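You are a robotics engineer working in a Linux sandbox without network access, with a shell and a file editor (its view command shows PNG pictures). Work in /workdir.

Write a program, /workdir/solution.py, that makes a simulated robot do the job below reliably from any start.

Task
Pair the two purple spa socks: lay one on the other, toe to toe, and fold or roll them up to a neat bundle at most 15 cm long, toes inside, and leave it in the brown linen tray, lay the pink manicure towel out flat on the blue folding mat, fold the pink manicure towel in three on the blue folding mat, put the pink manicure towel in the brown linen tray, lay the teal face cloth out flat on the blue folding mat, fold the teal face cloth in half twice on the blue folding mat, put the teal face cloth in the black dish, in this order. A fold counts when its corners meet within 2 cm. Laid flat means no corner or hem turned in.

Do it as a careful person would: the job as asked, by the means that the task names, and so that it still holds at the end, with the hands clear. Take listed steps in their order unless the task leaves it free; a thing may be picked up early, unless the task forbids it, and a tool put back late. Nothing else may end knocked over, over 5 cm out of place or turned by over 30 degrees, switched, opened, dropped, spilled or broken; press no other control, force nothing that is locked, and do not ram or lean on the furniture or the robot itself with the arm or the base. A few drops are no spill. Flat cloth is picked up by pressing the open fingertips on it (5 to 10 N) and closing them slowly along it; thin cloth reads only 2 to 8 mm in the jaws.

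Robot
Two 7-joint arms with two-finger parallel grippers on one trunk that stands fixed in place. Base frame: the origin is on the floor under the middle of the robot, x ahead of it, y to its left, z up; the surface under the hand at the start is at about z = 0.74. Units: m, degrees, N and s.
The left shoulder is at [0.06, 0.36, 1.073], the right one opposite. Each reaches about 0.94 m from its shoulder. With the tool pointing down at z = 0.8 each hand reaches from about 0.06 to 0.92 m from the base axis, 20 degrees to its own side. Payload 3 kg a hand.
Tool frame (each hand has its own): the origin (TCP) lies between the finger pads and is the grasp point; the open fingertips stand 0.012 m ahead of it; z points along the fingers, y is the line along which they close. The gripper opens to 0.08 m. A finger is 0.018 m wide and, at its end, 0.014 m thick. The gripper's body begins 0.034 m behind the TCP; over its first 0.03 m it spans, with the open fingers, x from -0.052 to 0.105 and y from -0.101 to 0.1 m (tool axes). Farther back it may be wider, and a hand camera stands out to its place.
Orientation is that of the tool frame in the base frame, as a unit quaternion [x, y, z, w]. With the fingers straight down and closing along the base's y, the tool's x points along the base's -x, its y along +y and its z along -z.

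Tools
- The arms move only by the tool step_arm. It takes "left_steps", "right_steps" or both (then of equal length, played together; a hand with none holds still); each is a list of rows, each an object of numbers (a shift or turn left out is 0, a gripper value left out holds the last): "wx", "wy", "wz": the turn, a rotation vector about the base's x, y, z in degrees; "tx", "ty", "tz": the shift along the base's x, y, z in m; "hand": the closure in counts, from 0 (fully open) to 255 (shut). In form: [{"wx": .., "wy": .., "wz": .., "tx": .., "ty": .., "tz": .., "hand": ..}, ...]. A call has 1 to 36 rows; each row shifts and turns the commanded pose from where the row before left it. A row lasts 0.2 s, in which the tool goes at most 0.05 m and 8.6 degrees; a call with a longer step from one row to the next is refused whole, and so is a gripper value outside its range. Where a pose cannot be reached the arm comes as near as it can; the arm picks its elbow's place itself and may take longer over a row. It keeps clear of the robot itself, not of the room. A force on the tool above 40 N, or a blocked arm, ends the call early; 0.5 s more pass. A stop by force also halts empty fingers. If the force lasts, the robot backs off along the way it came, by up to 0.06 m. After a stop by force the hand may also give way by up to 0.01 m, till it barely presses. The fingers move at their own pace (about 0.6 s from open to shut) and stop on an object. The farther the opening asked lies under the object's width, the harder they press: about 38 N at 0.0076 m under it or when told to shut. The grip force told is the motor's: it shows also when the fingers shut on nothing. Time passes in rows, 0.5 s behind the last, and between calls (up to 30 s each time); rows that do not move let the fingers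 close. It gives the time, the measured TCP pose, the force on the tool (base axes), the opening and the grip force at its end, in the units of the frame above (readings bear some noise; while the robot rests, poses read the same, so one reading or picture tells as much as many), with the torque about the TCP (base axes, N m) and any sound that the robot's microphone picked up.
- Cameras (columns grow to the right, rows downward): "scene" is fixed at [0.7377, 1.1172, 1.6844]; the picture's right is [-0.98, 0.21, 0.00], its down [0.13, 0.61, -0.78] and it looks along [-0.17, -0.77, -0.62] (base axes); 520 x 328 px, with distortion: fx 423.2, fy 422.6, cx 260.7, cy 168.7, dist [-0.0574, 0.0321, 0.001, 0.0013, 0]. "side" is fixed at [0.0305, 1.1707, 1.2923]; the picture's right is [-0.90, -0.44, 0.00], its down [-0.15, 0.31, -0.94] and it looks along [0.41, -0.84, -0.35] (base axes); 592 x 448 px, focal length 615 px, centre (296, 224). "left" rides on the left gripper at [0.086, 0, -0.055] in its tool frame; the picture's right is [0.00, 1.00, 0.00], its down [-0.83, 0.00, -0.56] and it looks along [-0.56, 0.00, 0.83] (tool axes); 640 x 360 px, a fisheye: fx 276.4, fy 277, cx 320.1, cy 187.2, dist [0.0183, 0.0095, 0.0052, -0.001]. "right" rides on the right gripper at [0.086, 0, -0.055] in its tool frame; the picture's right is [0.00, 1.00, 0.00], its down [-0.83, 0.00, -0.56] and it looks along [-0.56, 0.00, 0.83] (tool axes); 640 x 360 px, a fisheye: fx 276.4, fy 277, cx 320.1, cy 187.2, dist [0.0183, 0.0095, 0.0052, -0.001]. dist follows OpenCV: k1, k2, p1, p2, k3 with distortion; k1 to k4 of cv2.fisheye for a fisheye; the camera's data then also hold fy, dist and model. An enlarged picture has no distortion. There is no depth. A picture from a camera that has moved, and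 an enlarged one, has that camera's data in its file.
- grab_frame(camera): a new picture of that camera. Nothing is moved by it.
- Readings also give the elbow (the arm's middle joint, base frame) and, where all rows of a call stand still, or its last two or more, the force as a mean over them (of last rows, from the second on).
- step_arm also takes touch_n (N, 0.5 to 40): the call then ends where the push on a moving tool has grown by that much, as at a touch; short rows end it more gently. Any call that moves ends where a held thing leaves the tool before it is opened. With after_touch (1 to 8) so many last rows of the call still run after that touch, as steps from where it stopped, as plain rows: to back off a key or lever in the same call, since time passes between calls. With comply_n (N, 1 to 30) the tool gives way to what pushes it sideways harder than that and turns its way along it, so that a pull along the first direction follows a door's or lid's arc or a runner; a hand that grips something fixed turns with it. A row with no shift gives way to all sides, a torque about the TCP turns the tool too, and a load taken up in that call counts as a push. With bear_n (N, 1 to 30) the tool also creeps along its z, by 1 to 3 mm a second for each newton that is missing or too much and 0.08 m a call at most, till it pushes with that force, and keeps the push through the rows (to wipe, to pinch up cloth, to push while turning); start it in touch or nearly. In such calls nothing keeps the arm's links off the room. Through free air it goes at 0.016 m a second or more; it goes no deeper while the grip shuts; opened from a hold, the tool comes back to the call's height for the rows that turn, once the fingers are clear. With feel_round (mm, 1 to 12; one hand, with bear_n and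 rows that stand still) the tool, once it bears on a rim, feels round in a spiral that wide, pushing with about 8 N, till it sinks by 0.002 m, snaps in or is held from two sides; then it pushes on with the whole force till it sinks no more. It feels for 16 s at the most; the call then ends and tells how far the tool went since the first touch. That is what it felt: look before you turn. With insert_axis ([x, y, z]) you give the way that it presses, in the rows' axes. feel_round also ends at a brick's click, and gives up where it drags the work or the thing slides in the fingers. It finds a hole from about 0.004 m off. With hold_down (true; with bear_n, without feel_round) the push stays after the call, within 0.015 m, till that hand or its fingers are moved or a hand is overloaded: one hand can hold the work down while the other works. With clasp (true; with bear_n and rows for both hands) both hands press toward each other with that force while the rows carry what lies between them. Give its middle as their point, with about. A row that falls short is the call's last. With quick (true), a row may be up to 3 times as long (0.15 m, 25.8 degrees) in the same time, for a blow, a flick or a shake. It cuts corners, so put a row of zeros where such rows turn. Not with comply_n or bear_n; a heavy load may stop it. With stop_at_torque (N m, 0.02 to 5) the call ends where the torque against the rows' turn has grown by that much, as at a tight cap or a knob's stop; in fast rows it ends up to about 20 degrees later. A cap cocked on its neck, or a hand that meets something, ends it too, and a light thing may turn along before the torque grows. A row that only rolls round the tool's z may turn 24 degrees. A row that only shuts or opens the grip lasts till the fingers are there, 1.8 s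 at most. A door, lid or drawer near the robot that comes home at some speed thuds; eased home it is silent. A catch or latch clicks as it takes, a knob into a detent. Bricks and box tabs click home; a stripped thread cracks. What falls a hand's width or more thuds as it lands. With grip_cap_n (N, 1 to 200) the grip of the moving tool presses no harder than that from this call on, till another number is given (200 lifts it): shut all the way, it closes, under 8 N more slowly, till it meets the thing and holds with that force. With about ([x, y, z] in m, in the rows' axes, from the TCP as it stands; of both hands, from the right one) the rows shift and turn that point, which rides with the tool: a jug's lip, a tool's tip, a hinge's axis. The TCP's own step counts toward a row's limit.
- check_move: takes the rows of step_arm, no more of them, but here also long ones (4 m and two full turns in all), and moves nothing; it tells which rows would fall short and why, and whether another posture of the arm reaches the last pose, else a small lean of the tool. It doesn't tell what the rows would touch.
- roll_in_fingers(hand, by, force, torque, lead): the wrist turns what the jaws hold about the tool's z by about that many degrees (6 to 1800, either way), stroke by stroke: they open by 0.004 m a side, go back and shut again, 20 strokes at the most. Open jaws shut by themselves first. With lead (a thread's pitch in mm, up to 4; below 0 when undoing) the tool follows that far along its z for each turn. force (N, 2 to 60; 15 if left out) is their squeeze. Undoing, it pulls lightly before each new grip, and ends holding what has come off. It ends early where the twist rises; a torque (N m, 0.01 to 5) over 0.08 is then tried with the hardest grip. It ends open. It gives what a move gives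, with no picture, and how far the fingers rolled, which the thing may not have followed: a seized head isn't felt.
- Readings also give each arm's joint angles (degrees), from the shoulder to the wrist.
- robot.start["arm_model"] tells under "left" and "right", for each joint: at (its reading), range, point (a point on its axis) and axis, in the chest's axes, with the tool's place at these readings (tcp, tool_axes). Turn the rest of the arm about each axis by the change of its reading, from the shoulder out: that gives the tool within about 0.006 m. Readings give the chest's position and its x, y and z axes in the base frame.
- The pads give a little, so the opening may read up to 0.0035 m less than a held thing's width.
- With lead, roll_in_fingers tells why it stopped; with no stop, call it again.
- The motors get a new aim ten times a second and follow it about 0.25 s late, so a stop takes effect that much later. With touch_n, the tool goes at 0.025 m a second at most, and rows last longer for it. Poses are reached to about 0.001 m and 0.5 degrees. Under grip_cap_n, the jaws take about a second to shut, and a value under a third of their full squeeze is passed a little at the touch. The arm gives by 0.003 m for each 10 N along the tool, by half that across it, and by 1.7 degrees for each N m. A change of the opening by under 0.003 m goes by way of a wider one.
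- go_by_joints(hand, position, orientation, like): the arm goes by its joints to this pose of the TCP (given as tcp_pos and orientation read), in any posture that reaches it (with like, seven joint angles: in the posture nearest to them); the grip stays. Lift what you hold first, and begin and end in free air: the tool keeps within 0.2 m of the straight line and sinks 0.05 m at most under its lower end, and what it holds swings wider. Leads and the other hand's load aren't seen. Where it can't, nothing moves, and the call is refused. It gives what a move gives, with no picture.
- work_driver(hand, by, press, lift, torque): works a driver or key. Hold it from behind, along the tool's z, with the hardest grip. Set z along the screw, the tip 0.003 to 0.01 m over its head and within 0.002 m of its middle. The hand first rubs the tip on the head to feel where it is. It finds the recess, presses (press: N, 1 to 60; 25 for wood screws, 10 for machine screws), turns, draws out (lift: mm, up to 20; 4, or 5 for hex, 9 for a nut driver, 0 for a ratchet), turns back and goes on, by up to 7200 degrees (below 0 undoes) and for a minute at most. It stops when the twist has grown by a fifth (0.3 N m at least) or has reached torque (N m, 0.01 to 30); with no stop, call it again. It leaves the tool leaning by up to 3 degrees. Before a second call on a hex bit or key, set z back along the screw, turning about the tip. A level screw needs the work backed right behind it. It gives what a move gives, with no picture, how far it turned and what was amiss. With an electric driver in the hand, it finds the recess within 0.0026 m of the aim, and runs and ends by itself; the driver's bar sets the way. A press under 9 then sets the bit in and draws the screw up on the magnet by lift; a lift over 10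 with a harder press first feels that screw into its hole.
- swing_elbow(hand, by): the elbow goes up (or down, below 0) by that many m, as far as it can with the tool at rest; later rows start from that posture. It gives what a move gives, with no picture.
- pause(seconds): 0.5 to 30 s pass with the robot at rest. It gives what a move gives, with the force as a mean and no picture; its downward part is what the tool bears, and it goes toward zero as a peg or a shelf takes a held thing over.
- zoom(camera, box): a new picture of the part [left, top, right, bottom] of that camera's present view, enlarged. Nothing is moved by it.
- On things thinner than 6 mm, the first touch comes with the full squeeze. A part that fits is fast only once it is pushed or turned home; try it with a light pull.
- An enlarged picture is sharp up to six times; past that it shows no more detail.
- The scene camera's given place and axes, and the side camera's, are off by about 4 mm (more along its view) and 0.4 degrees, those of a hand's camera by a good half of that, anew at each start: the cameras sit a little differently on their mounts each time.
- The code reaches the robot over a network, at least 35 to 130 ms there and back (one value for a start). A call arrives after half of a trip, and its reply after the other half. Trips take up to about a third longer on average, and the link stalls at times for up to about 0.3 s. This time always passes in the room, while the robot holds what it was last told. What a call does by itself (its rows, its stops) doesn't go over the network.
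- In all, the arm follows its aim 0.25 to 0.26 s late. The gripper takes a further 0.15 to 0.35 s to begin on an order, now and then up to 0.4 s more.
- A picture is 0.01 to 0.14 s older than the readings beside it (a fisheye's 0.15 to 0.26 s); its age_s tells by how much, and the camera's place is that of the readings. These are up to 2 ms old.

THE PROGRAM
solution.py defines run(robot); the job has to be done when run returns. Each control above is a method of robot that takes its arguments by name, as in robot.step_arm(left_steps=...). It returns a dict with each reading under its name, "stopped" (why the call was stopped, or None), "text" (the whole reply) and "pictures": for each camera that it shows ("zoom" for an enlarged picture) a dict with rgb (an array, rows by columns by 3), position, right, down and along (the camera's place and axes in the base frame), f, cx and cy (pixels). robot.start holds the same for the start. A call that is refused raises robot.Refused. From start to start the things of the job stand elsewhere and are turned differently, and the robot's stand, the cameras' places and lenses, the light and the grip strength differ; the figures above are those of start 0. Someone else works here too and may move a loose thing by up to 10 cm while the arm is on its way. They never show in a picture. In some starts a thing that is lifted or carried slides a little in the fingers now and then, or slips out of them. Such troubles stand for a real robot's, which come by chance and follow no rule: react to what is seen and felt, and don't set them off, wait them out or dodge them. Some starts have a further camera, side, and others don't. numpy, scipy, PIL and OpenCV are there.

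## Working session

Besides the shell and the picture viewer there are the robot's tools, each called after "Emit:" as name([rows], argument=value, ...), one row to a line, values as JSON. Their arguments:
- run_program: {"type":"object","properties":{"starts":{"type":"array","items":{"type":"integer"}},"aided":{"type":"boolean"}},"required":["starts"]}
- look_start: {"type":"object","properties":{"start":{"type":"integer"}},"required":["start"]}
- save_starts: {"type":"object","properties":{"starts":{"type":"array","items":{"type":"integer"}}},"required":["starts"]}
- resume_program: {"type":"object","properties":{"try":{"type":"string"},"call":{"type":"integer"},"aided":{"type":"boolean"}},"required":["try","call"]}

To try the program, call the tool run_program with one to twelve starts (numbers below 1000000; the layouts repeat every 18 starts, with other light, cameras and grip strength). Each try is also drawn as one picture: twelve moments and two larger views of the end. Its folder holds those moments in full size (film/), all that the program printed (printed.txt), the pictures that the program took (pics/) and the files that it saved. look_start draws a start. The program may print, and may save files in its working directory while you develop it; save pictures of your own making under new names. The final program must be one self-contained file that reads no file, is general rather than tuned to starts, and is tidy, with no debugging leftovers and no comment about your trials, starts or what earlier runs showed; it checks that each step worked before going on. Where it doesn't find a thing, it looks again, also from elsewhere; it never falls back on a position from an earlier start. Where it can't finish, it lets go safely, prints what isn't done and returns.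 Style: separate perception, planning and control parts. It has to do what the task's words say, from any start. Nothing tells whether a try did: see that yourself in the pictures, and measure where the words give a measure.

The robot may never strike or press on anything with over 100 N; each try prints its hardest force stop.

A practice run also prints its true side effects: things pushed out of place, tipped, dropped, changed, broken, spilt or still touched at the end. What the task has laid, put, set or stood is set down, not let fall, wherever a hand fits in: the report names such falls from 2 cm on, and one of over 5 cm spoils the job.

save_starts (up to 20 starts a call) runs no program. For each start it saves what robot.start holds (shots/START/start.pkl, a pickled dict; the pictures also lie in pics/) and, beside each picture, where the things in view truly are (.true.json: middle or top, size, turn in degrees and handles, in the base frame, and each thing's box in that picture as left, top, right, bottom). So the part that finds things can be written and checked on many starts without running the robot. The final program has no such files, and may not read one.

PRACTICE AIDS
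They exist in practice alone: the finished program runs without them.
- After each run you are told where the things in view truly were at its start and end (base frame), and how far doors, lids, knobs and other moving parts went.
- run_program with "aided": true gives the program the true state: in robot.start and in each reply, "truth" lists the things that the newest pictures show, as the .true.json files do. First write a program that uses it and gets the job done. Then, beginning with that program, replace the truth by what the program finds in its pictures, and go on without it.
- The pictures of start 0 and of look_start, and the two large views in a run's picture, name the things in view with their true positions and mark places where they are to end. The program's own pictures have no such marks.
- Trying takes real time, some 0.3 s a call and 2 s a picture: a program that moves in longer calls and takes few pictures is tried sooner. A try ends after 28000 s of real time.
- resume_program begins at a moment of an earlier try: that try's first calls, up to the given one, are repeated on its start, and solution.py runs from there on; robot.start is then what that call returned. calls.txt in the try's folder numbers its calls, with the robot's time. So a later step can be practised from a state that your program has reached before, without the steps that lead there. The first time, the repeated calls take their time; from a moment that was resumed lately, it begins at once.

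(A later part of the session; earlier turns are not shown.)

```bash
cd /workdir; grep -n "def press" -A26 dev/old_p3.py | cut -c1-190; grep -n "^class Grip" -A28 dev/old_p2.py | cut -c1-170; grep -n "def open_up" -A26 dev/old_p4.py | cut -c1-170; ls runs/014_start0 | head -5; ls runs/*/solution.py 2>/dev/null | head -3; ls runs/014_start0/*.py
```

```text
170:    def press(self, hands, force):
171-        """Creep down till the fingertips bear on what lies under them."""
172-        for rows in (6, 5, 5, 5):
173-            self._step({hand: [{}] * rows for hand in hands}, bear_n=force)
174-            if all(self.push(hand) > 0.6 * force for hand in hands):
175-                return True
176-        return False
177-
178-    def pinch(self, grips, force):
179-        """Press the open fingertips on the cloth and sweep the outer ones up to the inner ones."""
180-        self.press(grips, force)
181-        rows = int(max(grip.opening for grip in grips.values()) / 0.008)
182-        for _ in range(3):
183-            shifts = {hand: at(-grip.outward * max(grip.one_sided * (self.opening(hand) - 0.004), 0.002) / 2, 0) for hand, grip in grips.items()}
184-            if self.work_jaws(dict.fromkeys(grips, 0.0), shifts, rows, bear_n=force):
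185-                break
186-            rows = 2
187-        if any(self.state[hand + "_grip_force"] < 15 for hand in grips):
188-            self._step({hand: [{}] * 2 for hand in grips})
189-        note("pinch", {h: (round(float(self.position(h)[2]), 4), self.opening(h), self.state[h + "_grip_force"], self.push(h)) for h in grips})  # DEV
190-        return all(self.holds(hand) for hand in grips)
191-
192-    def pull_taut(self, widest):
193-        """Draw the two hands apart till the cloth between them is taut."""
194-        apart = unit(self.position("left") - self.position("right"))
195-        count = int(np.clip((widest - self.span()) / 0.006, 1, MOST_ROWS - 1))
196-        self._step({hand: [shift_row(apart * step * SIDE[hand]) for step in [0.003] * count + [-0.004]] for hand in HANDS},
131:class Grip:
132-    """Where to pinch. The inner finger stays at point while the outer one, which starts an opening
133-    away in the direction outward, gathers the cloth against it. Scoop leans the outer finger lower."""
134-    point: np.ndarray
135-    outward: np.ndarray
136-    height: float
137-    opening: float
138-    scoop: float = 0.0
139-    one_sided: bool = True
140-
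141-    @staticmethod
142-    def at_edge(edge, outward, height, opening, scoop=3.0):
143-        """The grip whose outer finger comes down just outside a point of an edge."""
144-        return Grip(edge - outward * (opening - 0.005), outward, height, opening, scoop)
145-
146-    def pose(self, hand, yaw, pitch=0.0):
147-        place = at(self.point + self.outward * self.opening / 2, self.height + FINGERTIP + 0.006)
148-        return within_reach(hand, Pose(place, yaw, pitch).rolled(-self.outward, self.scoop), 4.0)
149-
150-    def pose_for(self, hand, turn=0.0):
151-        return self.pose(hand, yaw_for_closing(hand, self.outward, turn))
152-
153-
154-def corner_grip(cloth, corner, outward, opening):
155-    """The grip nearest a corner that has cloth all the way from the inner finger to the outer one."""
156-    steps = np.arange(-0.09, 0.091, 0.002)
157-    offsets = np.array(np.meshgrid(steps, steps)).reshape(2, -1).T
158-    middles = corner.on_map + offsets[np.argsort(np.linalg.norm(offsets, axis=1))]
159-    spots = [outward * a + perp(outward) * b
261:    def open_up(self, cloth, place, afresh):
262-        """Spread the cloth by a hem if one shows, or else unfurl it; returns the way it was spread."""
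263-        corners = find_corners(cloth)
264-        hems = [hem for hem in rate_hems(cloth.shape, corners, self.thing)
265-                if hem[0] > 0.04 and max(hem[1].point[0], hem[2].point[0]) < 0.76]
266-        folded = cloth.shape.area < 0.55 * self.thing.length * self.thing.width and fit_outline(cloth.shape).stray < 0.012
267-        for _, a, b in sorted(hems, key=lambda hem: -hem[0] * self.chance.uniform(0.8, 1.2))[:0 if afresh or folded else 3]:
268-            across = perp(unit(b.point - a.point))
269-            outward = -across * np.sign(across @ (cloth.shape.middle - a.point))
270-            choice = self.choose_pair(*(corner_grip(cloth, corner, outward, 0.055) for corner in (a, b)))
271-            if choice:
272-                tag("spread")  # DEV
273-                return self.spread(*choice, place) if self.take(*choice) else None
274-        tag("unfurled")  # DEV
275-        if folded or not corners or (afresh and self.chance.random() < 0.5):
276-            top = cloth.height_near(cloth.shape.middle, 0.02)
277-            outward = direction(self.chance.uniform(0, 360))
278-            tag("plucked")  # DEV
279-            self.unfurl(Grip(cloth.true_place(cloth.shape.middle, top) - outward * 0.02, outward, top, 0.045), place, V.get("pluck", 2.5))
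280-        else:
281-            corner = max(corners, key=lambda c: c.likeness + 0.2 * (c.angle < 110) + 0.2 * self.chance.random()
282-                         - 4 * max(0, c.point[0] - 0.74))
283-            grip = corner_grip(cloth, corner, -corner.inward, 0.06)
284-            self.unfurl(replace(grip, point=grip.point + corner.inward * self.chance.uniform(0.012, 0.025)), place, 7.0)
285-        return None
286-
287-    def unfurl(self, grip, place, force):
calls.txt
d001_wide.pkl
d002_purple.pkl
d003_purple.pkl
d004_purple.pkl
runs/002_start0/solution.py
runs/003_start0/solution.py
runs/003_start1/solution.py
runs/014_start0/solution.py
```

```bash
cd /workdir; python3 dev/rows.py 158 '014_*' 'teal_(look|spread|unfurled|plucked|stroked)' 12; grep -n "step_arm" runs/015_start2/calls.txt | sed -n 1,3p | cut -c1-300
```

```text
(1331, 1896, 3)
1:1 2.2 s step_arm
3:3 6.0 s step_arm
5:5 8.0 s step_arm
```

View /workdir/v/a.png

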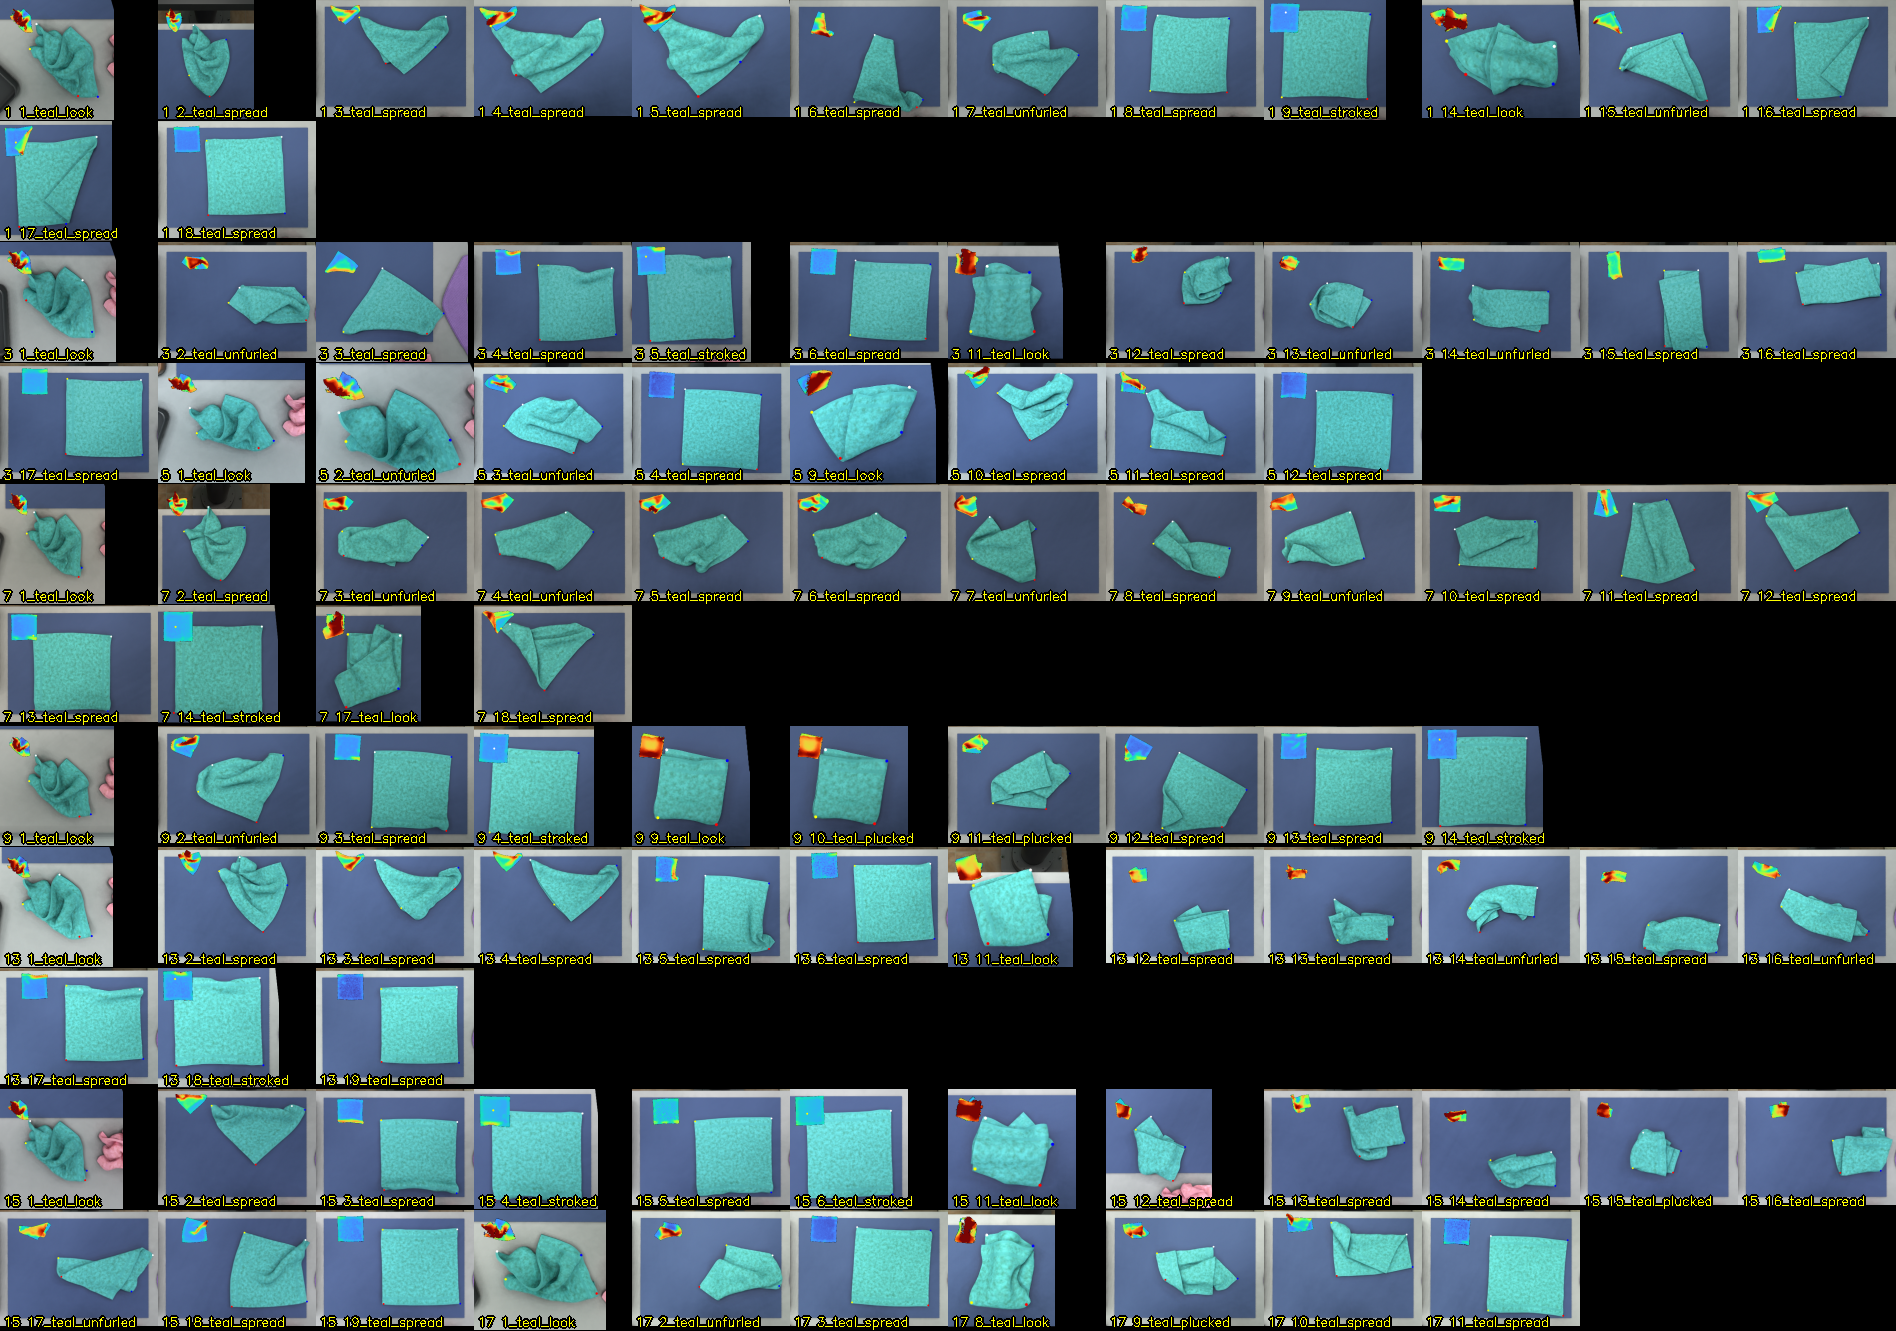

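```bash
cd /workdir; awk '$1>244 && $1<264' runs/015_start10/trace.txt | cut -c1-230; grep -n "^\[25[0-9]" runs/015_start10/log.txt | cut -c1-220; echo; awk '$1>252 && $1<262' runs/015_start0/trace.txt | cut -c1-230; echo;  awk '$1>538 && $1<556' runs/015_start16/trace.txt | cut -c1-230; grep -h "lag\|stopped" runs/015_start{0,1,2,3,5,7,9,10,13,16,17}/log.txt | cut -c1-330; cat runs/015_start10/printed.txt | tail -5; ls runs/015_start10 | grep -v "^[dm][0-9]"
```

```text
245.6 l [0.49, 0.02, 1.09, 0.0, -22.26, 0.0] lean 0.03 [0, 13, 38, 100, 6, 87, 37] r [0.42, -0.46, 1.08, 30.27, -0.0, 0.0] lean 0.00 [-15, -31, -1, 148, 0, 63, -45]
250.6 l [0.42, 0.1, 0.83, -100.48, 16.82, -0.09] lean 0.03 [-4, 14, 38, 150, 30, 14, -95] r [0.39, -0.05, 0.83, 79.07, 16.53, -0.38] lean 0.00 [28, 14, 20, 150, 50, 5, -81]
251.8 l [0.42, 0.1, 0.77, -100.48, 16.82, -0.09] lean 0.06 [0, 27, 34, 148, 23, 4, -94] r [0.39, -0.06, 0.77, 79.57, 16.66, 0.05] lean 0.04 [16, 28, 32, 145, 58, -5, -95]
253.7 l [0.42, 0.1, 0.76, -100.37, 16.71, 0.29] lean 0.06 [1, 29, 33, 148, 22, 2, -94] r [0.39, -0.05, 0.76, 79.68, 16.42, -0.07] lean 0.05 [15, 30, 33, 144, 58, -7, -96]
254.9 l [0.43, 0.09, 0.76, -100.87, 16.51, 0.84] lean 0.06 [2, 29, 31, 146, 22, 2, -93] r [0.4, -0.05, 0.76, 79.61, 16.6, -0.21] lean 0.04 [16, 30, 31, 144, 57, -6, -95]
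256.0 l [0.43, 0.09, 0.76, -100.76, 16.26, 0.72] lean 0.06 [2, 29, 30, 146, 21, 3, -93] r [0.4, -0.05, 0.76, 79.59, 16.59, -0.04] lean 0.04 [16, 30, 30, 143, 57, -5, -95]
257.6 l [0.46, 0.11, 0.94, -90.1, 18.31, -0.39] lean 0.02 [-10, -4, 40, 146, 36, 33, -90] r [0.46, -0.04, 0.94, 89.8, 17.9, -0.3] lean 0.01 [27, 2, 10, 140, 29, 29, -76]
55:[255|2303s] stopped: stopped in row 4 (right hand): the arm was blocked; the commanded pose is now the measured one
56:[256|2308s] pinch {'left': (0.76, 0.0041, 30.3, 4.2), 'right': (0.7609, 0.0037, 37.5, 5.5)}

252.4 l [0.45, 0.11, 0.94, -47.89, 15.65, -0.1] lean 0.13 [-73, 23, 99, 150, -43, 25, 14] r [0.6, -0.06, 0.94, 132.15, 16.18, 0.39] lean 0.03 [37, 24, -13, 106, 24, 58, -121]
255.3 l [0.45, 0.11, 0.94, -47.84, 15.63, -0.11] lean 0.13 [-74, 24, 100, 150, -43, 25, 14] r [0.6, -0.06, 0.94, 132.29, 16.13, 0.47] lean 0.03 [37, 24, -12, 106, 24, 58, -122]
257.9 l [0.38, -0.21, 1.1, -3.37, 21.56, -0.06] lean 0.06 [-68, -19, 128, 102, -4, 55, 61] r [0.6, -0.24, 1.12, 179.68, 21.68, -0.17] lean 0.01 [23, 14, -13, 92, 7, 96, -171]
258.9 l [0.38, -0.21, 1.1, -3.37, 21.68, -0.05] lean 0.06 [-68, -19, 128, 102, -4, 55, 61] r [0.6, -0.24, 1.12, 179.66, 21.68, -0.05] lean 0.01 [23, 14, -13, 92, 7, 96, -171]
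261.5 l [0.38, -0.21, 0.83, -3.37, 21.68, -0.05] lean 0.10 [-81, -43, 143, 111, 10, 24, 60] r [0.6, -0.24, 0.83, 180.05, 21.68, -0.24] lean 0.03 [22, 32, -11, 109, 12, 61, -176]

539.1 l [0.38, 0.03, 0.85, -0.36, 21.9, 0.07] lean 0.05 [97, 16, -52, 151, -40, 6, 87] r [0.61, 0.03, 0.85, 179.85, 22.01, -0.44] lean 0.06 [51, 54, -28, 73, 34, 81, -163]
544.7 l [0.56, -0.01, 1.05, -0.34, -22.04, 0.05] lean 0.15 [164, -51, -105, 82, -31, 95, 57] r [0.42, -0.46, 1.08, 29.91, 0.06, 0.22] lean 0.12 [22, -38, -34, 148, -22, 67, -27]
545.7 l [0.56, -0.02, 1.05, -0.27, -22.01, -0.17] lean 0.17 [164, -66, -91, 79, -46, 103, 66] r [0.42, -0.46, 1.08, 29.91, 0.06, 0.22] lean 0.12 [22, -38, -34, 147, -22, 67, -27]
546.7 l [0.56, -0.02, 1.05, -0.27, -22.01, -0.17] lean 0.17 [164, -66, -91, 79, -46, 103, 66] r [0.42, -0.46, 1.08, 29.91, 0.06, 0.22] lean 0.12 [22, -38, -34, 147, -22, 67, -27]
549.7 l [0.42, 0.46, 1.08, -29.91, 0.14, -0.08] lean 0.31 [69, -82, -57, 142, -59, 103, 7] r [0.42, -0.46, 1.08, 30.02, 0.06, 0.22] lean 0.12 [22, -38, -34, 147, -22, 67, -27]
554.7 l [0.56, -0.11, 1.04, 0.15, -22.26, 0.15] lean 0.02 [48, 42, -15, 59, 23, 98, 35] r [0.42, -0.46, 1.08, 29.91, -0.28, -0.16] lean 0.12 [22, -38, -33, 147, -22, 68, -27]
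[259|2376s] lag {'left': array([ 0.003,  0.023, -0.012]), 'right': array([ 0.   , -0.001, -0.   ])} {'left': (array([ 0.38, -0.24,  1.12,  0.  , 22.  ,  0.  ]), 0.599), 'right': (array([  0.6 ,  -0.24,   1.12, 180.  ,  22.  ,   0.  ]), 0.608)}
[570|3369s] stopped: stopped in row 16 (left hand): the held thing left the tool; the commanded pose is now the measured one
[803|4031s] lag {'left': array([-0.   ,  0.041, -0.001]), 'right': array([-0.001, -0.001, -0.001])} {'left': (array([  0.55,  -0.07,   1.05,   0.  , -22.  ,   0.  ]), 0.656), 'right': (array([ 0.42, -0.46,  1.08, 30.  ,  0.  ,  0.  ]), 0.357)}
[124|435s] stopped: stopped in row 3 (right hand): the arm was blocked (forearm on the other arm); the commanded pose is now the measured one
[125|441s] stopped: stopped in row 5 (right hand): the arm was blocked (forearm on the other arm); the commanded pose is now the measured one
[127|452s] stopped: stopped in row 5 (right hand): the arm was blocked (forearm on the other arm); the commanded pose is now the measured one
[22|71s] stopped: stopped in row 4 (left hand): the held thing left the tool; the commanded pose is now the measured one
[355|1577s] lag {'right': array([-0.034,  0.075, -0.003])} {'right': (array([   0.79,   -0.3 ,    0.82, -113.78,    0.  ,    0.  ]), 0.644)}
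[362|1612s] lag {'left': array([ 0.   , -0.001,  0.001]), 'right': array([ 0.048,  0.328, -0.238])} {'left': (array([  0.42,   0.46,   1.08, -30.  ,   0.  ,   0.  ]), 0.357), 'right': (array([  0.7 ,  -0.58,   1.12,   0.  , -12.02,   0.  ]), 0.688)}
[723|3025s] lag {'right': array([-0.038, -0.057,  0.001])} {'right': (array([  0.79,  -0.3 ,   0.82, 113.74,   0.  ,   0.  ]), 0.644)}
[657|2424s] lag {'left': array([-0.   ,  0.015,  0.001]), 'right': array([ 0.   ,  0.001, -0.001])} {'left': (array([  0.51,  -0.07,   1.05,   0.  , -22.  ,   0.  ]), 0.628), 'right': (array([ 0.42, -0.46,  1.08, 30.  ,  0.  ,  0.  ]), 0.357)}
[255|2303s] stopped: stopped in row 4 (right hand): the arm was blocked; the commanded pose is now the measured one
[287|2631s] lag {'left': array([-0.   ,  0.024, -0.01 ]), 'right': array([ 0.   , -0.001, -0.001])} {'left': (array([   0.59,   -0.28,    1.12, -180.  ,   16.  ,   30.  ]), 0.737), 'right': (array([ 0.38, -0.28,  1.12,  0.  , 22.  ,  0.  ]), 0.269)}
[547|3363s] lag {'left': array([-0.001,  0.09 ,  0.002]), 'right': array([-0.001, -0.   , -0.001])} {'left': (array([  0.56,  -0.12,   1.05,   0.  , -22.  ,   0.  ]), 0.688), 'right': (array([ 0.42, -0.46,  1.08, 30.  ,  0.  ,  0.  ]), 0.357)}
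Stopped: time cap
Not done: fold the teal face cloth; put the teal face cloth in the black dish.
calls.txt
film
film.png
log.txt
pics
printed.txt
solution.py
trace.txt
```

```bash
cd /workdir; grep -l "forearm on" runs/01*/log.txt; f=$(grep -l "forearm on" runs/015*/log.txt); d=$(dirname $f); awk '$1>108 && $1<136' $d/trace.txt | cut -c1-230; grep "^\[1[12][0-9]|" $f | cut -c1-200; grep -h "blocked" runs/01[14]*/log.txt | cut -c1-160; cat $d/printed.txt | tail
```

```text
runs/011_start13/log.txt
runs/014_start13/log.txt
runs/014_start7/log.txt
runs/015_start3/log.txt
111.3 l [0.49, -0.03, 1.08, 0.17, -22.15, 0.27] lean 0.04 [66, 19, -33, 93, 22, 91, 29] r [0.42, -0.46, 1.08, 30.16, -0.47, 0.01] lean 0.05 [2, -32, -15, 148, -9, 64, -38]
113.3 l [0.49, -0.13, 1.08, -0.05, -21.9, -0.24] lean 0.04 [66, 32, -30, 74, 29, 96, 35] r [0.42, -0.46, 1.08, 30.27, 0.17, 0.19] lean 0.05 [2, -33, -16, 148, -9, 64, -38]
118.7 l [0.52, -0.02, 0.83, -106.35, 14.47, 0.36] lean 0.04 [47, 29, -9, 118, 34, 32, -96] r [0.48, -0.18, 0.86, 73.53, 14.36, 0.03] lean 0.02 [35, 8, -9, 148, 42, 18, -87]
120.7 l [0.52, -0.02, 0.77, -106.16, 14.34, 0.15] lean 0.02 [26, 37, 12, 117, 16, 22, -86] r [0.48, -0.18, 0.79, 74.02, 14.37, -0.04] lean 0.03 [30, 20, -2, 144, 59, 13, -104]
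122.6 l [0.52, -0.02, 0.76, -105.58, 14.24, -0.43] lean 0.02 [26, 39, 12, 116, 16, 22, -85] r [0.48, -0.18, 0.78, 73.72, 14.47, -0.23] lean 0.03 [28, 22, 0, 142, 63, 11, -106]
123.8 l [0.52, -0.02, 0.76, -105.05, 14.28, -0.82] lean 0.02 [26, 39, 12, 116, 16, 22, -85] r [0.48, -0.18, 0.78, 73.57, 14.56, -0.28] lean 0.03 [28, 23, 1, 142, 64, 11, -107]
125.3 l [0.53, -0.02, 0.76, -103.6, 14.3, -1.91] lean 0.02 [26, 39, 12, 116, 17, 23, -84] r [0.49, -0.18, 0.77, 73.36, 14.71, -0.64] lean 0.03 [27, 24, 2, 141, 65, 10, -109]
127.2 l [0.53, -0.02, 0.76, -102.84, 14.06, -2.11] lean 0.02 [26, 39, 12, 116, 17, 24, -84] r [0.49, -0.18, 0.77, 72.91, 14.85, -0.4] lean 0.03 [26, 25, 2, 140, 66, 10, -109]
129.0 l [0.51, -0.01, 0.76, -102.61, 13.94, -1.9] lean 0.02 [25, 37, 13, 121, 18, 20, -84] r [0.47, -0.17, 0.77, 72.71, 14.99, -0.77] lean 0.03 [25, 24, 6, 142, 72, 7, -113]
130.7 l [0.48, 0.02, 0.94, -90.5, 13.65, 0.06] lean 0.00 [25, 7, 12, 134, 18, 32, -68] r [0.48, -0.14, 0.94, 90.38, 13.24, 0.2] lean 0.00 [34, -2, -8, 144, 21, 34, -82]
133.1 l [0.48, 0.02, 0.94, -90.49, 13.57, -0.02] lean 0.00 [25, 7, 12, 134, 18, 32, -68] r [0.48, -0.15, 0.94, 90.31, 13.33, 0.13] lean 0.00 [33, -2, -8, 144, 21, 34, -83]
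135.2 l [0.27, 0.03, 1.0, -90.0, 14.45, 0.0] lean 0.05 [36, -28, 21, 160, 30, 38, -57] r [0.27, -0.13, 1.0, 89.88, 8.44, 6.03] lean 0.01 [38, -38, 6, 166, 18, 52, -59]
[113|403s] pic 5 teal_unfurled
[113|403s] TRUE teal [[[0.467, -0.215, 0.748], [0.544, -0.016, 0.746], [0.326, 0.06, 0.758], [0.435, -0.214, 0.746]]]
[113|403s] flat? 0.463 [0.1   0.178 0.32  0.171] stray 1.0000 ridge 0.0160 base 0.7644 [0, 75, 0, 1, 9]
[124|435s] stopped: stopped in row 3 (right hand): the arm was blocked (forearm on the other arm); the commanded pose is now the measured one
[125|441s] stopped: stopped in row 5 (right hand): the arm was blocked (forearm on the other arm); the commanded pose is now the measured one
[127|452s] stopped: stopped in row 5 (right hand): the arm was blocked (forearm on the other arm); the commanded pose is now the measured one
[129|465s] pinch {'left': (0.7594, 0.005, 19.5, 5.7), 'right': (0.7678, 0.0073, 18.8, 7.9)}
[207|910s] stopped: stopped in row 2 (left hand): the arm was blocked (forearm on the other arm); the commanded pose is now the measured one
[208|915s] stopped: stopped in row 1 (left hand): the arm was blocked (forearm on the other arm); the commanded pose is now the measured one
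[209|931s] stopped: stopped in row 1 (left hand): the arm was blocked (forearm on the other arm); the commanded pose is now the measured one
[210|937s] stopped: stopped in row 1 (left hand): the arm was blocked (forearm on the other arm); the commanded pose is now the measured one
[210|944s] stopped: stopped in row 1 (left hand): the arm was blocked (forearm on the other arm); the commanded pose is now the measured one
[209|1101s] stopped: stopped in row 3 (right hand): the arm was blocked (upper arm on the other arm); the commanded pose is now the measured one
[210|1115s] stopped: stopped in row 2 (right hand): the arm was blocked (upper arm on the other arm); the commanded pose is now the measured one
[213|1149s] stopped: stopped in row 6 (left hand): the arm was blocked (arm near the other arm); the commanded pose is now the measured one
[61|189s] stopped: stopped in row 5 (right hand): the arm was blocked (forearm on the other arm); the commanded pose is now the measured one
[325|973s] stopped: stopped in row 4 (left hand): the arm was blocked (arm near the other arm); the commanded pose is now the measured one
[128|354s] stopped: stopped in row 4 (right hand): the arm was blocked (forearm on the other arm); the commanded pose is now the measured one
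[222|619s] stopped: stopped in row 6 (right hand): the arm was blocked (forearm on the other arm); the commanded pose is now the measured one
[223|622s] stopped: stopped in row 3 (right hand): the arm was blocked (forearm on the other arm); the commanded pose is now the measured one
[224|625s] stopped: stopped in row 3 (right hand): the arm was blocked (forearm on the other arm); the commanded pose is now the measured one
[241|692s] stopped: stopped in row 1 (left hand): the arm was blocked (arm near the other arm); the commanded pose is now the measured one
[448|1252s] stopped: stopped in row 9 (left hand): the arm was blocked (arm near the other arm); the commanded pose is now the measured one
```

```bash
cd /workdir; for s in 0 2 7 10 16; do echo == $s; grep "FLAP\|rub {\|stowed \[\|clearance\|pinch.*right.*left\|off place" runs/015_start$s/log.txt | cut -c1-190 | sed 's/array//g' | grep -v "^\[1[0-9][0-9]|" | head -24; done; cd dev; python3 vc.py '015_start0,015_start2,015_start7,015_start10,015_start16' pink 'fold|nudged|stowed' 0.17 310 6
```

```text
== 0
[714|3799s] rub {'left': (([0.5579, 0.1506, 0.7598]), 2.8, ([0.035 , 0.0013])), 'right': (([ 0.5634, -0.1646,  0.7595]), 3.0, ([0.035 , 0.0013]))} 0.0
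[723|3827s] off place [ 0.0026 -0.0012] 0.026187740050088143
[750|3897s] FLAP 0 [[-8.0, -0.0], [-3.0, -2.0]] misfit 0.0103 [ 0.0103  0.0026 -0.0019  0.0055] stray 0.0065 top 0.7511 0.7595
[765|3938s] rub {'left': (([ 0.5881, -0.0105,  0.7662]), 1.3, ([-0.001 , -0.0076])), 'right': (([ 0.3876, -0.0229,  0.7664]), 1.4, ([-0.0013, -0.0026]))} 0.0
[777|3965s] FLAP 0 [[-3.0, 1.0], [-1.0, -2.0]] misfit 0.0069 [ 0.0069  0.002  -0.001   0.005 ] stray 0.0055 top 0.7496 0.7563
[810|4044s] FLAP 1 [[12.0, -5.0], [7.0, -17.0]] misfit 0.0116 [ 0.0116  0.0049 -0.0036  0.0004] stray 0.0059 top 0.7617 0.7705
[835|4105s] FLAP 1 [[11.0, -5.0], [8.0, -18.0]] misfit 0.0117 [ 0.0117  0.0013 -0.0056 -0.0009] stray 0.0058 top 0.7611 0.7708
[860|4168s] FLAP 1 [[11.0, -5.0], [7.0, -18.0]] misfit 0.0120 [ 0.012   0.0017 -0.0064 -0.0008] stray 0.0056 top 0.7610 0.7707
[883|4227s] FLAP 1 [[11.0, -5.0], [8.0, -18.0]] misfit 0.0117 [ 0.0117  0.0014 -0.0064 -0.0008] stray 0.0056 top 0.7608 0.7707
[887|4234s] clearance -0.402426443088614
== 2
[423|3013s] rub {'left': (([0.565 , 0.1909, 0.7599]), 2.8, ([ 0.035, -0.   ])), 'right': (([ 0.5528, -0.1241,  0.7601]), 2.1, ([ 0.035, -0.   ]))} 0.0
[432|3031s] off place [0.006  0.0039] 0.027425621126285743
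[457|3121s] FLAP 0 [[-5.0, 3.0], [4.0, -3.0]] misfit 0.0105 [ 0.0105 -0.003  -0.0004  0.0057] stray 0.0051 top 0.7519 0.7591
[487|3182s] FLAP 1 [[10.0, -6.0], [8.0, -22.0]] misfit 0.0108 [ 0.0108  0.0011 -0.0005 -0.0063] stray 0.0071 top 0.7625 0.7733
[510|3219s] FLAP 1 [[10.0, -6.0], [8.0, -24.0]] misfit 0.0084 [ 0.0084 -0.0016 -0.0055 -0.0061] stray 0.0063 top 0.7649 0.7758
[523|3244s] rub {'left': (([0.559 , 0.0634, 0.7702]), 1.3, ([ 0.0151, -0.008 ])), 'right': (([0.3729, 0.0562, 0.7725]), 1.4, ([ 0.0152, -0.0096]))} 0.0
[534|3262s] FLAP 1 [[3.0, -1.0], [2.0, -13.0]] misfit 0.0059 [ 0.0029 -0.0053 -0.0059 -0.004 ] stray 0.0040 top 0.7622 0.7747
[556|3305s] FLAP 1 [[3.0, -1.0], [2.0, -15.0]] misfit 0.0054 [ 0.0041 -0.0052 -0.0054 -0.0037] stray 0.0039 top 0.7611 0.7742
[560|3310s] clearance -0.3334889971790909
[586|3404s] stowed [-0.002  -0.0013  0.0009  0.0055] stray 0.0035 off [-0.0104  0.0078]
[588|3409s] clearance 0.010293555967483659
[812|4016s] off place [0.018  0.0063] 0.02898392358949553
[841|4090s] FLAP 0 [[-8.0, -7.0], [2.0, -5.0]] misfit 0.0061 [ 0.0061  0.0048  0.0048 -0.0036] stray 0.0028 top 0.7556 0.7675
[854|4129s] rub {'left': (([ 0.3682, -0.0931,  0.7659]), 2.3, ([-0.0063,  0.0017])), 'right': (([ 0.5724, -0.0816,  0.7662]), 1.5, ([-0.0057, -0.0081]))} 0.0
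[864|4154s] FLAP 0 [[2.0, -0.0], [-1.0, -1.0]] misfit 0.0090 [ 0.0052  0.0026  0.009  -0.0001] stray 0.0054 top 0.7543 0.7645
[884|4210s] FLAP 1 [[10.0, 9.0], [16.0, 0.0]] misfit 0.0047 [-0.0019  0.0018 -0.0024  0.0045] stray 0.0047 top 0.7713 0.7833
[901|4257s] FLAP 1 [[9.0, 9.0], [16.0, 0.0]] misfit 0.0064 [-0.0008 -0.0003 -0.0034  0.0064] stray 0.0045 top 0.7688 0.7787
== 7
[545|3186s] off place [-0.006  -0.0002] 0.019307347589227364
[572|3236s] FLAP 0 [[-29.0, -2.0], [-2.0, 2.0]] misfit 0.0099 [-0.0015 -0.0029  0.0003  0.0099] stray 0.0044 top 0.7504 0.7624
[597|3283s] FLAP 0 [[-26.0, 0.0], [-1.0, 0.0]] misfit 0.0118 [-0.0038 -0.0036 -0.0002  0.0118] stray 0.0057 top 0.7536 0.7639
[611|3317s] rub {'left': (([0.5898, 0.0504, 0.7658]), 2.0, ([ 0.0014, -0.0263])), 'right': (([0.3875, 0.0324, 0.7663]), 1.4, ([-0.0007, -0.0013]))} 0.0
[623|3343s] FLAP 0 [[-4.0, 3.0], [-1.0, 1.0]] misfit 0.0035 [-0.003  -0.0008 -0.      0.0035] stray 0.0033 top 0.7511 0.7593
[652|3417s] FLAP 1 [[-7.0, 1.0], [8.0, -8.0]] misfit 0.0088 [ 0.0088 -0.0035 -0.0041 -0.0007] stray 0.0046 top 0.7641 0.7750
[675|3472s] FLAP 1 [[-8.0, 1.0], [6.0, -8.0]] misfit 0.0078 [ 0.0078 -0.0053 -0.0045 -0.0008] stray 0.0045 top 0.7628 0.7737
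[698|3525s] FLAP 1 [[-8.0, 2.0], [7.0, -8.0]] misfit 0.0062 [ 0.0062 -0.0055 -0.0056 -0.0015] stray 0.0050 top 0.7643 0.7754
[721|3572s] FLAP 1 [[-8.0, 2.0], [6.0, -7.0]] misfit 0.0073 [ 0.0073 -0.0053 -0.0047 -0.0009] stray 0.0048 top 0.7625 0.7734
[724|3577s] clearance -0.36522690981106287
[750|3661s] stowed [-0.0016 -0.002   0.0013 -0.0032] stray 0.0056 off [-0.0107  0.0013]
[752|3667s] clearance 0.018897930117940692
[843|3929s] off place [-0.0076 -0.0027] 0.017507930078209916
[870|3998s] FLAP 0 [[1.0, 10.0], [0.0, 1.0]] misfit 0.0131 [ 0.0131  0.0024  0.0044 -0.0043] stray 0.0062 top 0.7564 0.7709
[882|4026s] rub {'left': (([ 0.378 , -0.0786,  0.7662]), 1.6, ([0.0056, 0.0001])), 'right': (([ 0.5759, -0.0851,  0.7655]), 2.5, ([0.0056, 0.0015]))} 0.0
[891|4049s] FLAP 0 [[1.0, 8.0], [-0.0, -3.0]] misfit 0.0102 [ 0.0102  0.0031  0.0001 -0.0015] stray 0.0057 top 0.7561 0.7668
[901|4074s] rub {'left': (([ 0.381 , -0.0805,  0.766 ]), 1.6, ([ 0.0023, -0.0003])), 'right': (([ 0.5778, -0.0844,  0.7657]), 1.5, ([0.0024, 0.0014]))} 0.0
== 10
[463|3027s] rub {'left': (([0.5503, 0.1813, 0.7615]), 2.9, ([0.0012, 0.035 ])), 'right': (([0.3555, 0.1835, 0.7617]), 3.1, ([0.0012, 0.035 ]))} 0.0
[475|3058s] off place [-0.0092 -0.006 ] 0.016753147917430128
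[501|3117s] FLAP 0 [[-1.0, -2.0], [-8.0, 1.0]] misfit 0.0100 [ 0.01    0.0015 -0.     -0.0027] stray 0.0048 top 0.7540 0.7597
[514|3136s] rub {'left': (([0.5494, 0.0415, 0.7663]), 1.6, ([-0.0008, -0.0007])), 'right': (([0.3513, 0.0401, 0.7666]), 2.0, ([-0.0008, -0.0078]))} 0.0
[525|3153s] FLAP 0 [[-1.0, -2.0], [-1.0, -2.0]] misfit 0.0096 [ 0.0096 -0.002   0.     -0.0011] stray 0.0047 top 0.7540 0.7589
[553|3202s] FLAP 1 [[15.0, -1.0], [14.0, -17.0]] misfit 0.0153 [ 0.0153 -0.0043 -0.0039  0.0014] stray 0.0044 top 0.7610 0.7753
[577|3249s] FLAP 1 [[15.0, -2.0], [12.0, -16.0]] misfit 0.0133 [ 0.0133 -0.0033 -0.0045  0.0012] stray 0.0035 top 0.7615 0.7757
[600|3297s] FLAP 1 [[15.0, -2.0], [12.0, -16.0]] misfit 0.0138 [ 0.0138 -0.0032 -0.0041  0.0019] stray 0.0036 top 0.7610 0.7753
[624|3347s] FLAP 1 [[14.0, -3.0], [12.0, -16.0]] misfit 0.0121 [ 0.0121 -0.0034 -0.005   0.0005] stray 0.0035 top 0.7615 0.7755
[627|3353s] clearance -0.4040596049367815
[656|3454s] stowed [ 0.0006 -0.0007 -0.0024  0.006 ] stray 0.0034 off [-0.0054 -0.0009]
[658|3461s] clearance 0.016521411962803212
[787|3778s] off place [-0.0161 -0.0001] 0.01200742786361464
[817|3851s] FLAP 0 [[-2.0, 7.0], [-7.0, 3.0]] misfit 0.0122 [ 0.0086 -0.0006  0.0122  0.0027] stray 0.0047 top 0.7541 0.7602
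[839|3904s] FLAP 0 [[-2.0, 8.0], [-8.0, 2.0]] misfit 0.0106 [ 0.0071 -0.0025  0.0106  0.0016] stray 0.0052 top 0.7550 0.7604
[852|3936s] rub {'left': (([ 0.3444, -0.0778,  0.7661]), 1.5, ([ 0.005 , -0.0081])), 'right': (([ 0.5426, -0.0781,  0.7654]), 2.2, ([ 0.005, -0.002]))} 0.0
[863|3960s] FLAP 0 [[-0.0, 6.0], [-3.0, -2.0]] misfit 0.0065 [ 0.0057 -0.0001  0.0065  0.0026] stray 0.0045 top 0.7546 0.7591
[886|4026s] FLAP 1 [[15.0, -1.0], [20.0, -3.0]] misfit 0.0046 [-0.0017  0.0019  0.0014  0.0046] stray 0.0024 top 0.7683 0.7776
[904|4075s] FLAP 1 [[15.0, -1.0], [19.0, -3.0]] misfit 0.0063 [-0.0001  0.0011  0.0003  0.0063] stray 0.0029 top 0.7671 0.7769
[916|4108s] rub {'right': (([ 0.3571, -0.0676,  0.7742]), 1.3, ([0.0171, 0.0019]))} -1.5
== 16
[462|3193s] rub {'left': (([0.4175, 0.0972, 0.7598]), 3.7, ([-0.035,  0.   ])), 'right': (([ 0.4234, -0.2144,  0.7594]), 3.7, ([-0.035,  0.   ]))} 0.0
[471|3208s] off place [-0.009  -0.0016] 0.017129991582553766
[502|3265s] FLAP 0 [[5.0, -3.0], [-7.0, -5.0]] misfit 0.0089 [ 0.0089  0.0062 -0.0033 -0.0028] stray 0.0033 top 0.7541 0.7620
[513|3290s] rub {'left': (([ 0.4056, -0.0659,  0.766 ]), 1.8, ([-0.004 , -0.0067])), 'right': (([ 0.603 , -0.0744,  0.7656]), 1.9, ([-0.0033,  0.0054]))} 0.0
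[522|3310s] FLAP 0 [[0.0, 0.0], [-2.0, -3.0]] misfit 0.0039 [ 0.0037  0.0022 -0.0034 -0.0012] stray 0.0039 top 0.7552 0.7613
[556|3375s] FLAP 1 [[-7.0, 14.0], [-16.0, 8.0]] misfit 0.0059 [ 0.0059  0.0011  0.002  -0.0025] stray 0.0049 top 0.7626 0.7702
[577|3422s] FLAP 1 [[-8.0, 13.0], [-15.0, 7.0]] misfit 0.0050 [ 0.005   0.0014  0.001  -0.0011] stray 0.0048 top 0.7625 0.7690
[598|3470s] FLAP 1 [[-7.0, 13.0], [-17.0, 8.0]] misfit 0.0060 [ 0.006   0.0017  0.0025 -0.0003] stray 0.0048 top 0.7607 0.7667
[619|3519s] FLAP 1 [[-9.0, 13.0], [-17.0, 7.0]] misfit 0.0050 [ 0.005   0.0014  0.001  -0.0008] stray 0.0046 top 0.7623 0.7687
[623|3524s] clearance -0.3595072638433444
[650|3611s] stowed [-0.0085 -0.0028 -0.0014  0.0012] stray 0.0055 off [-0.0117 -0.0048]
(1860, 1860, 3)
```

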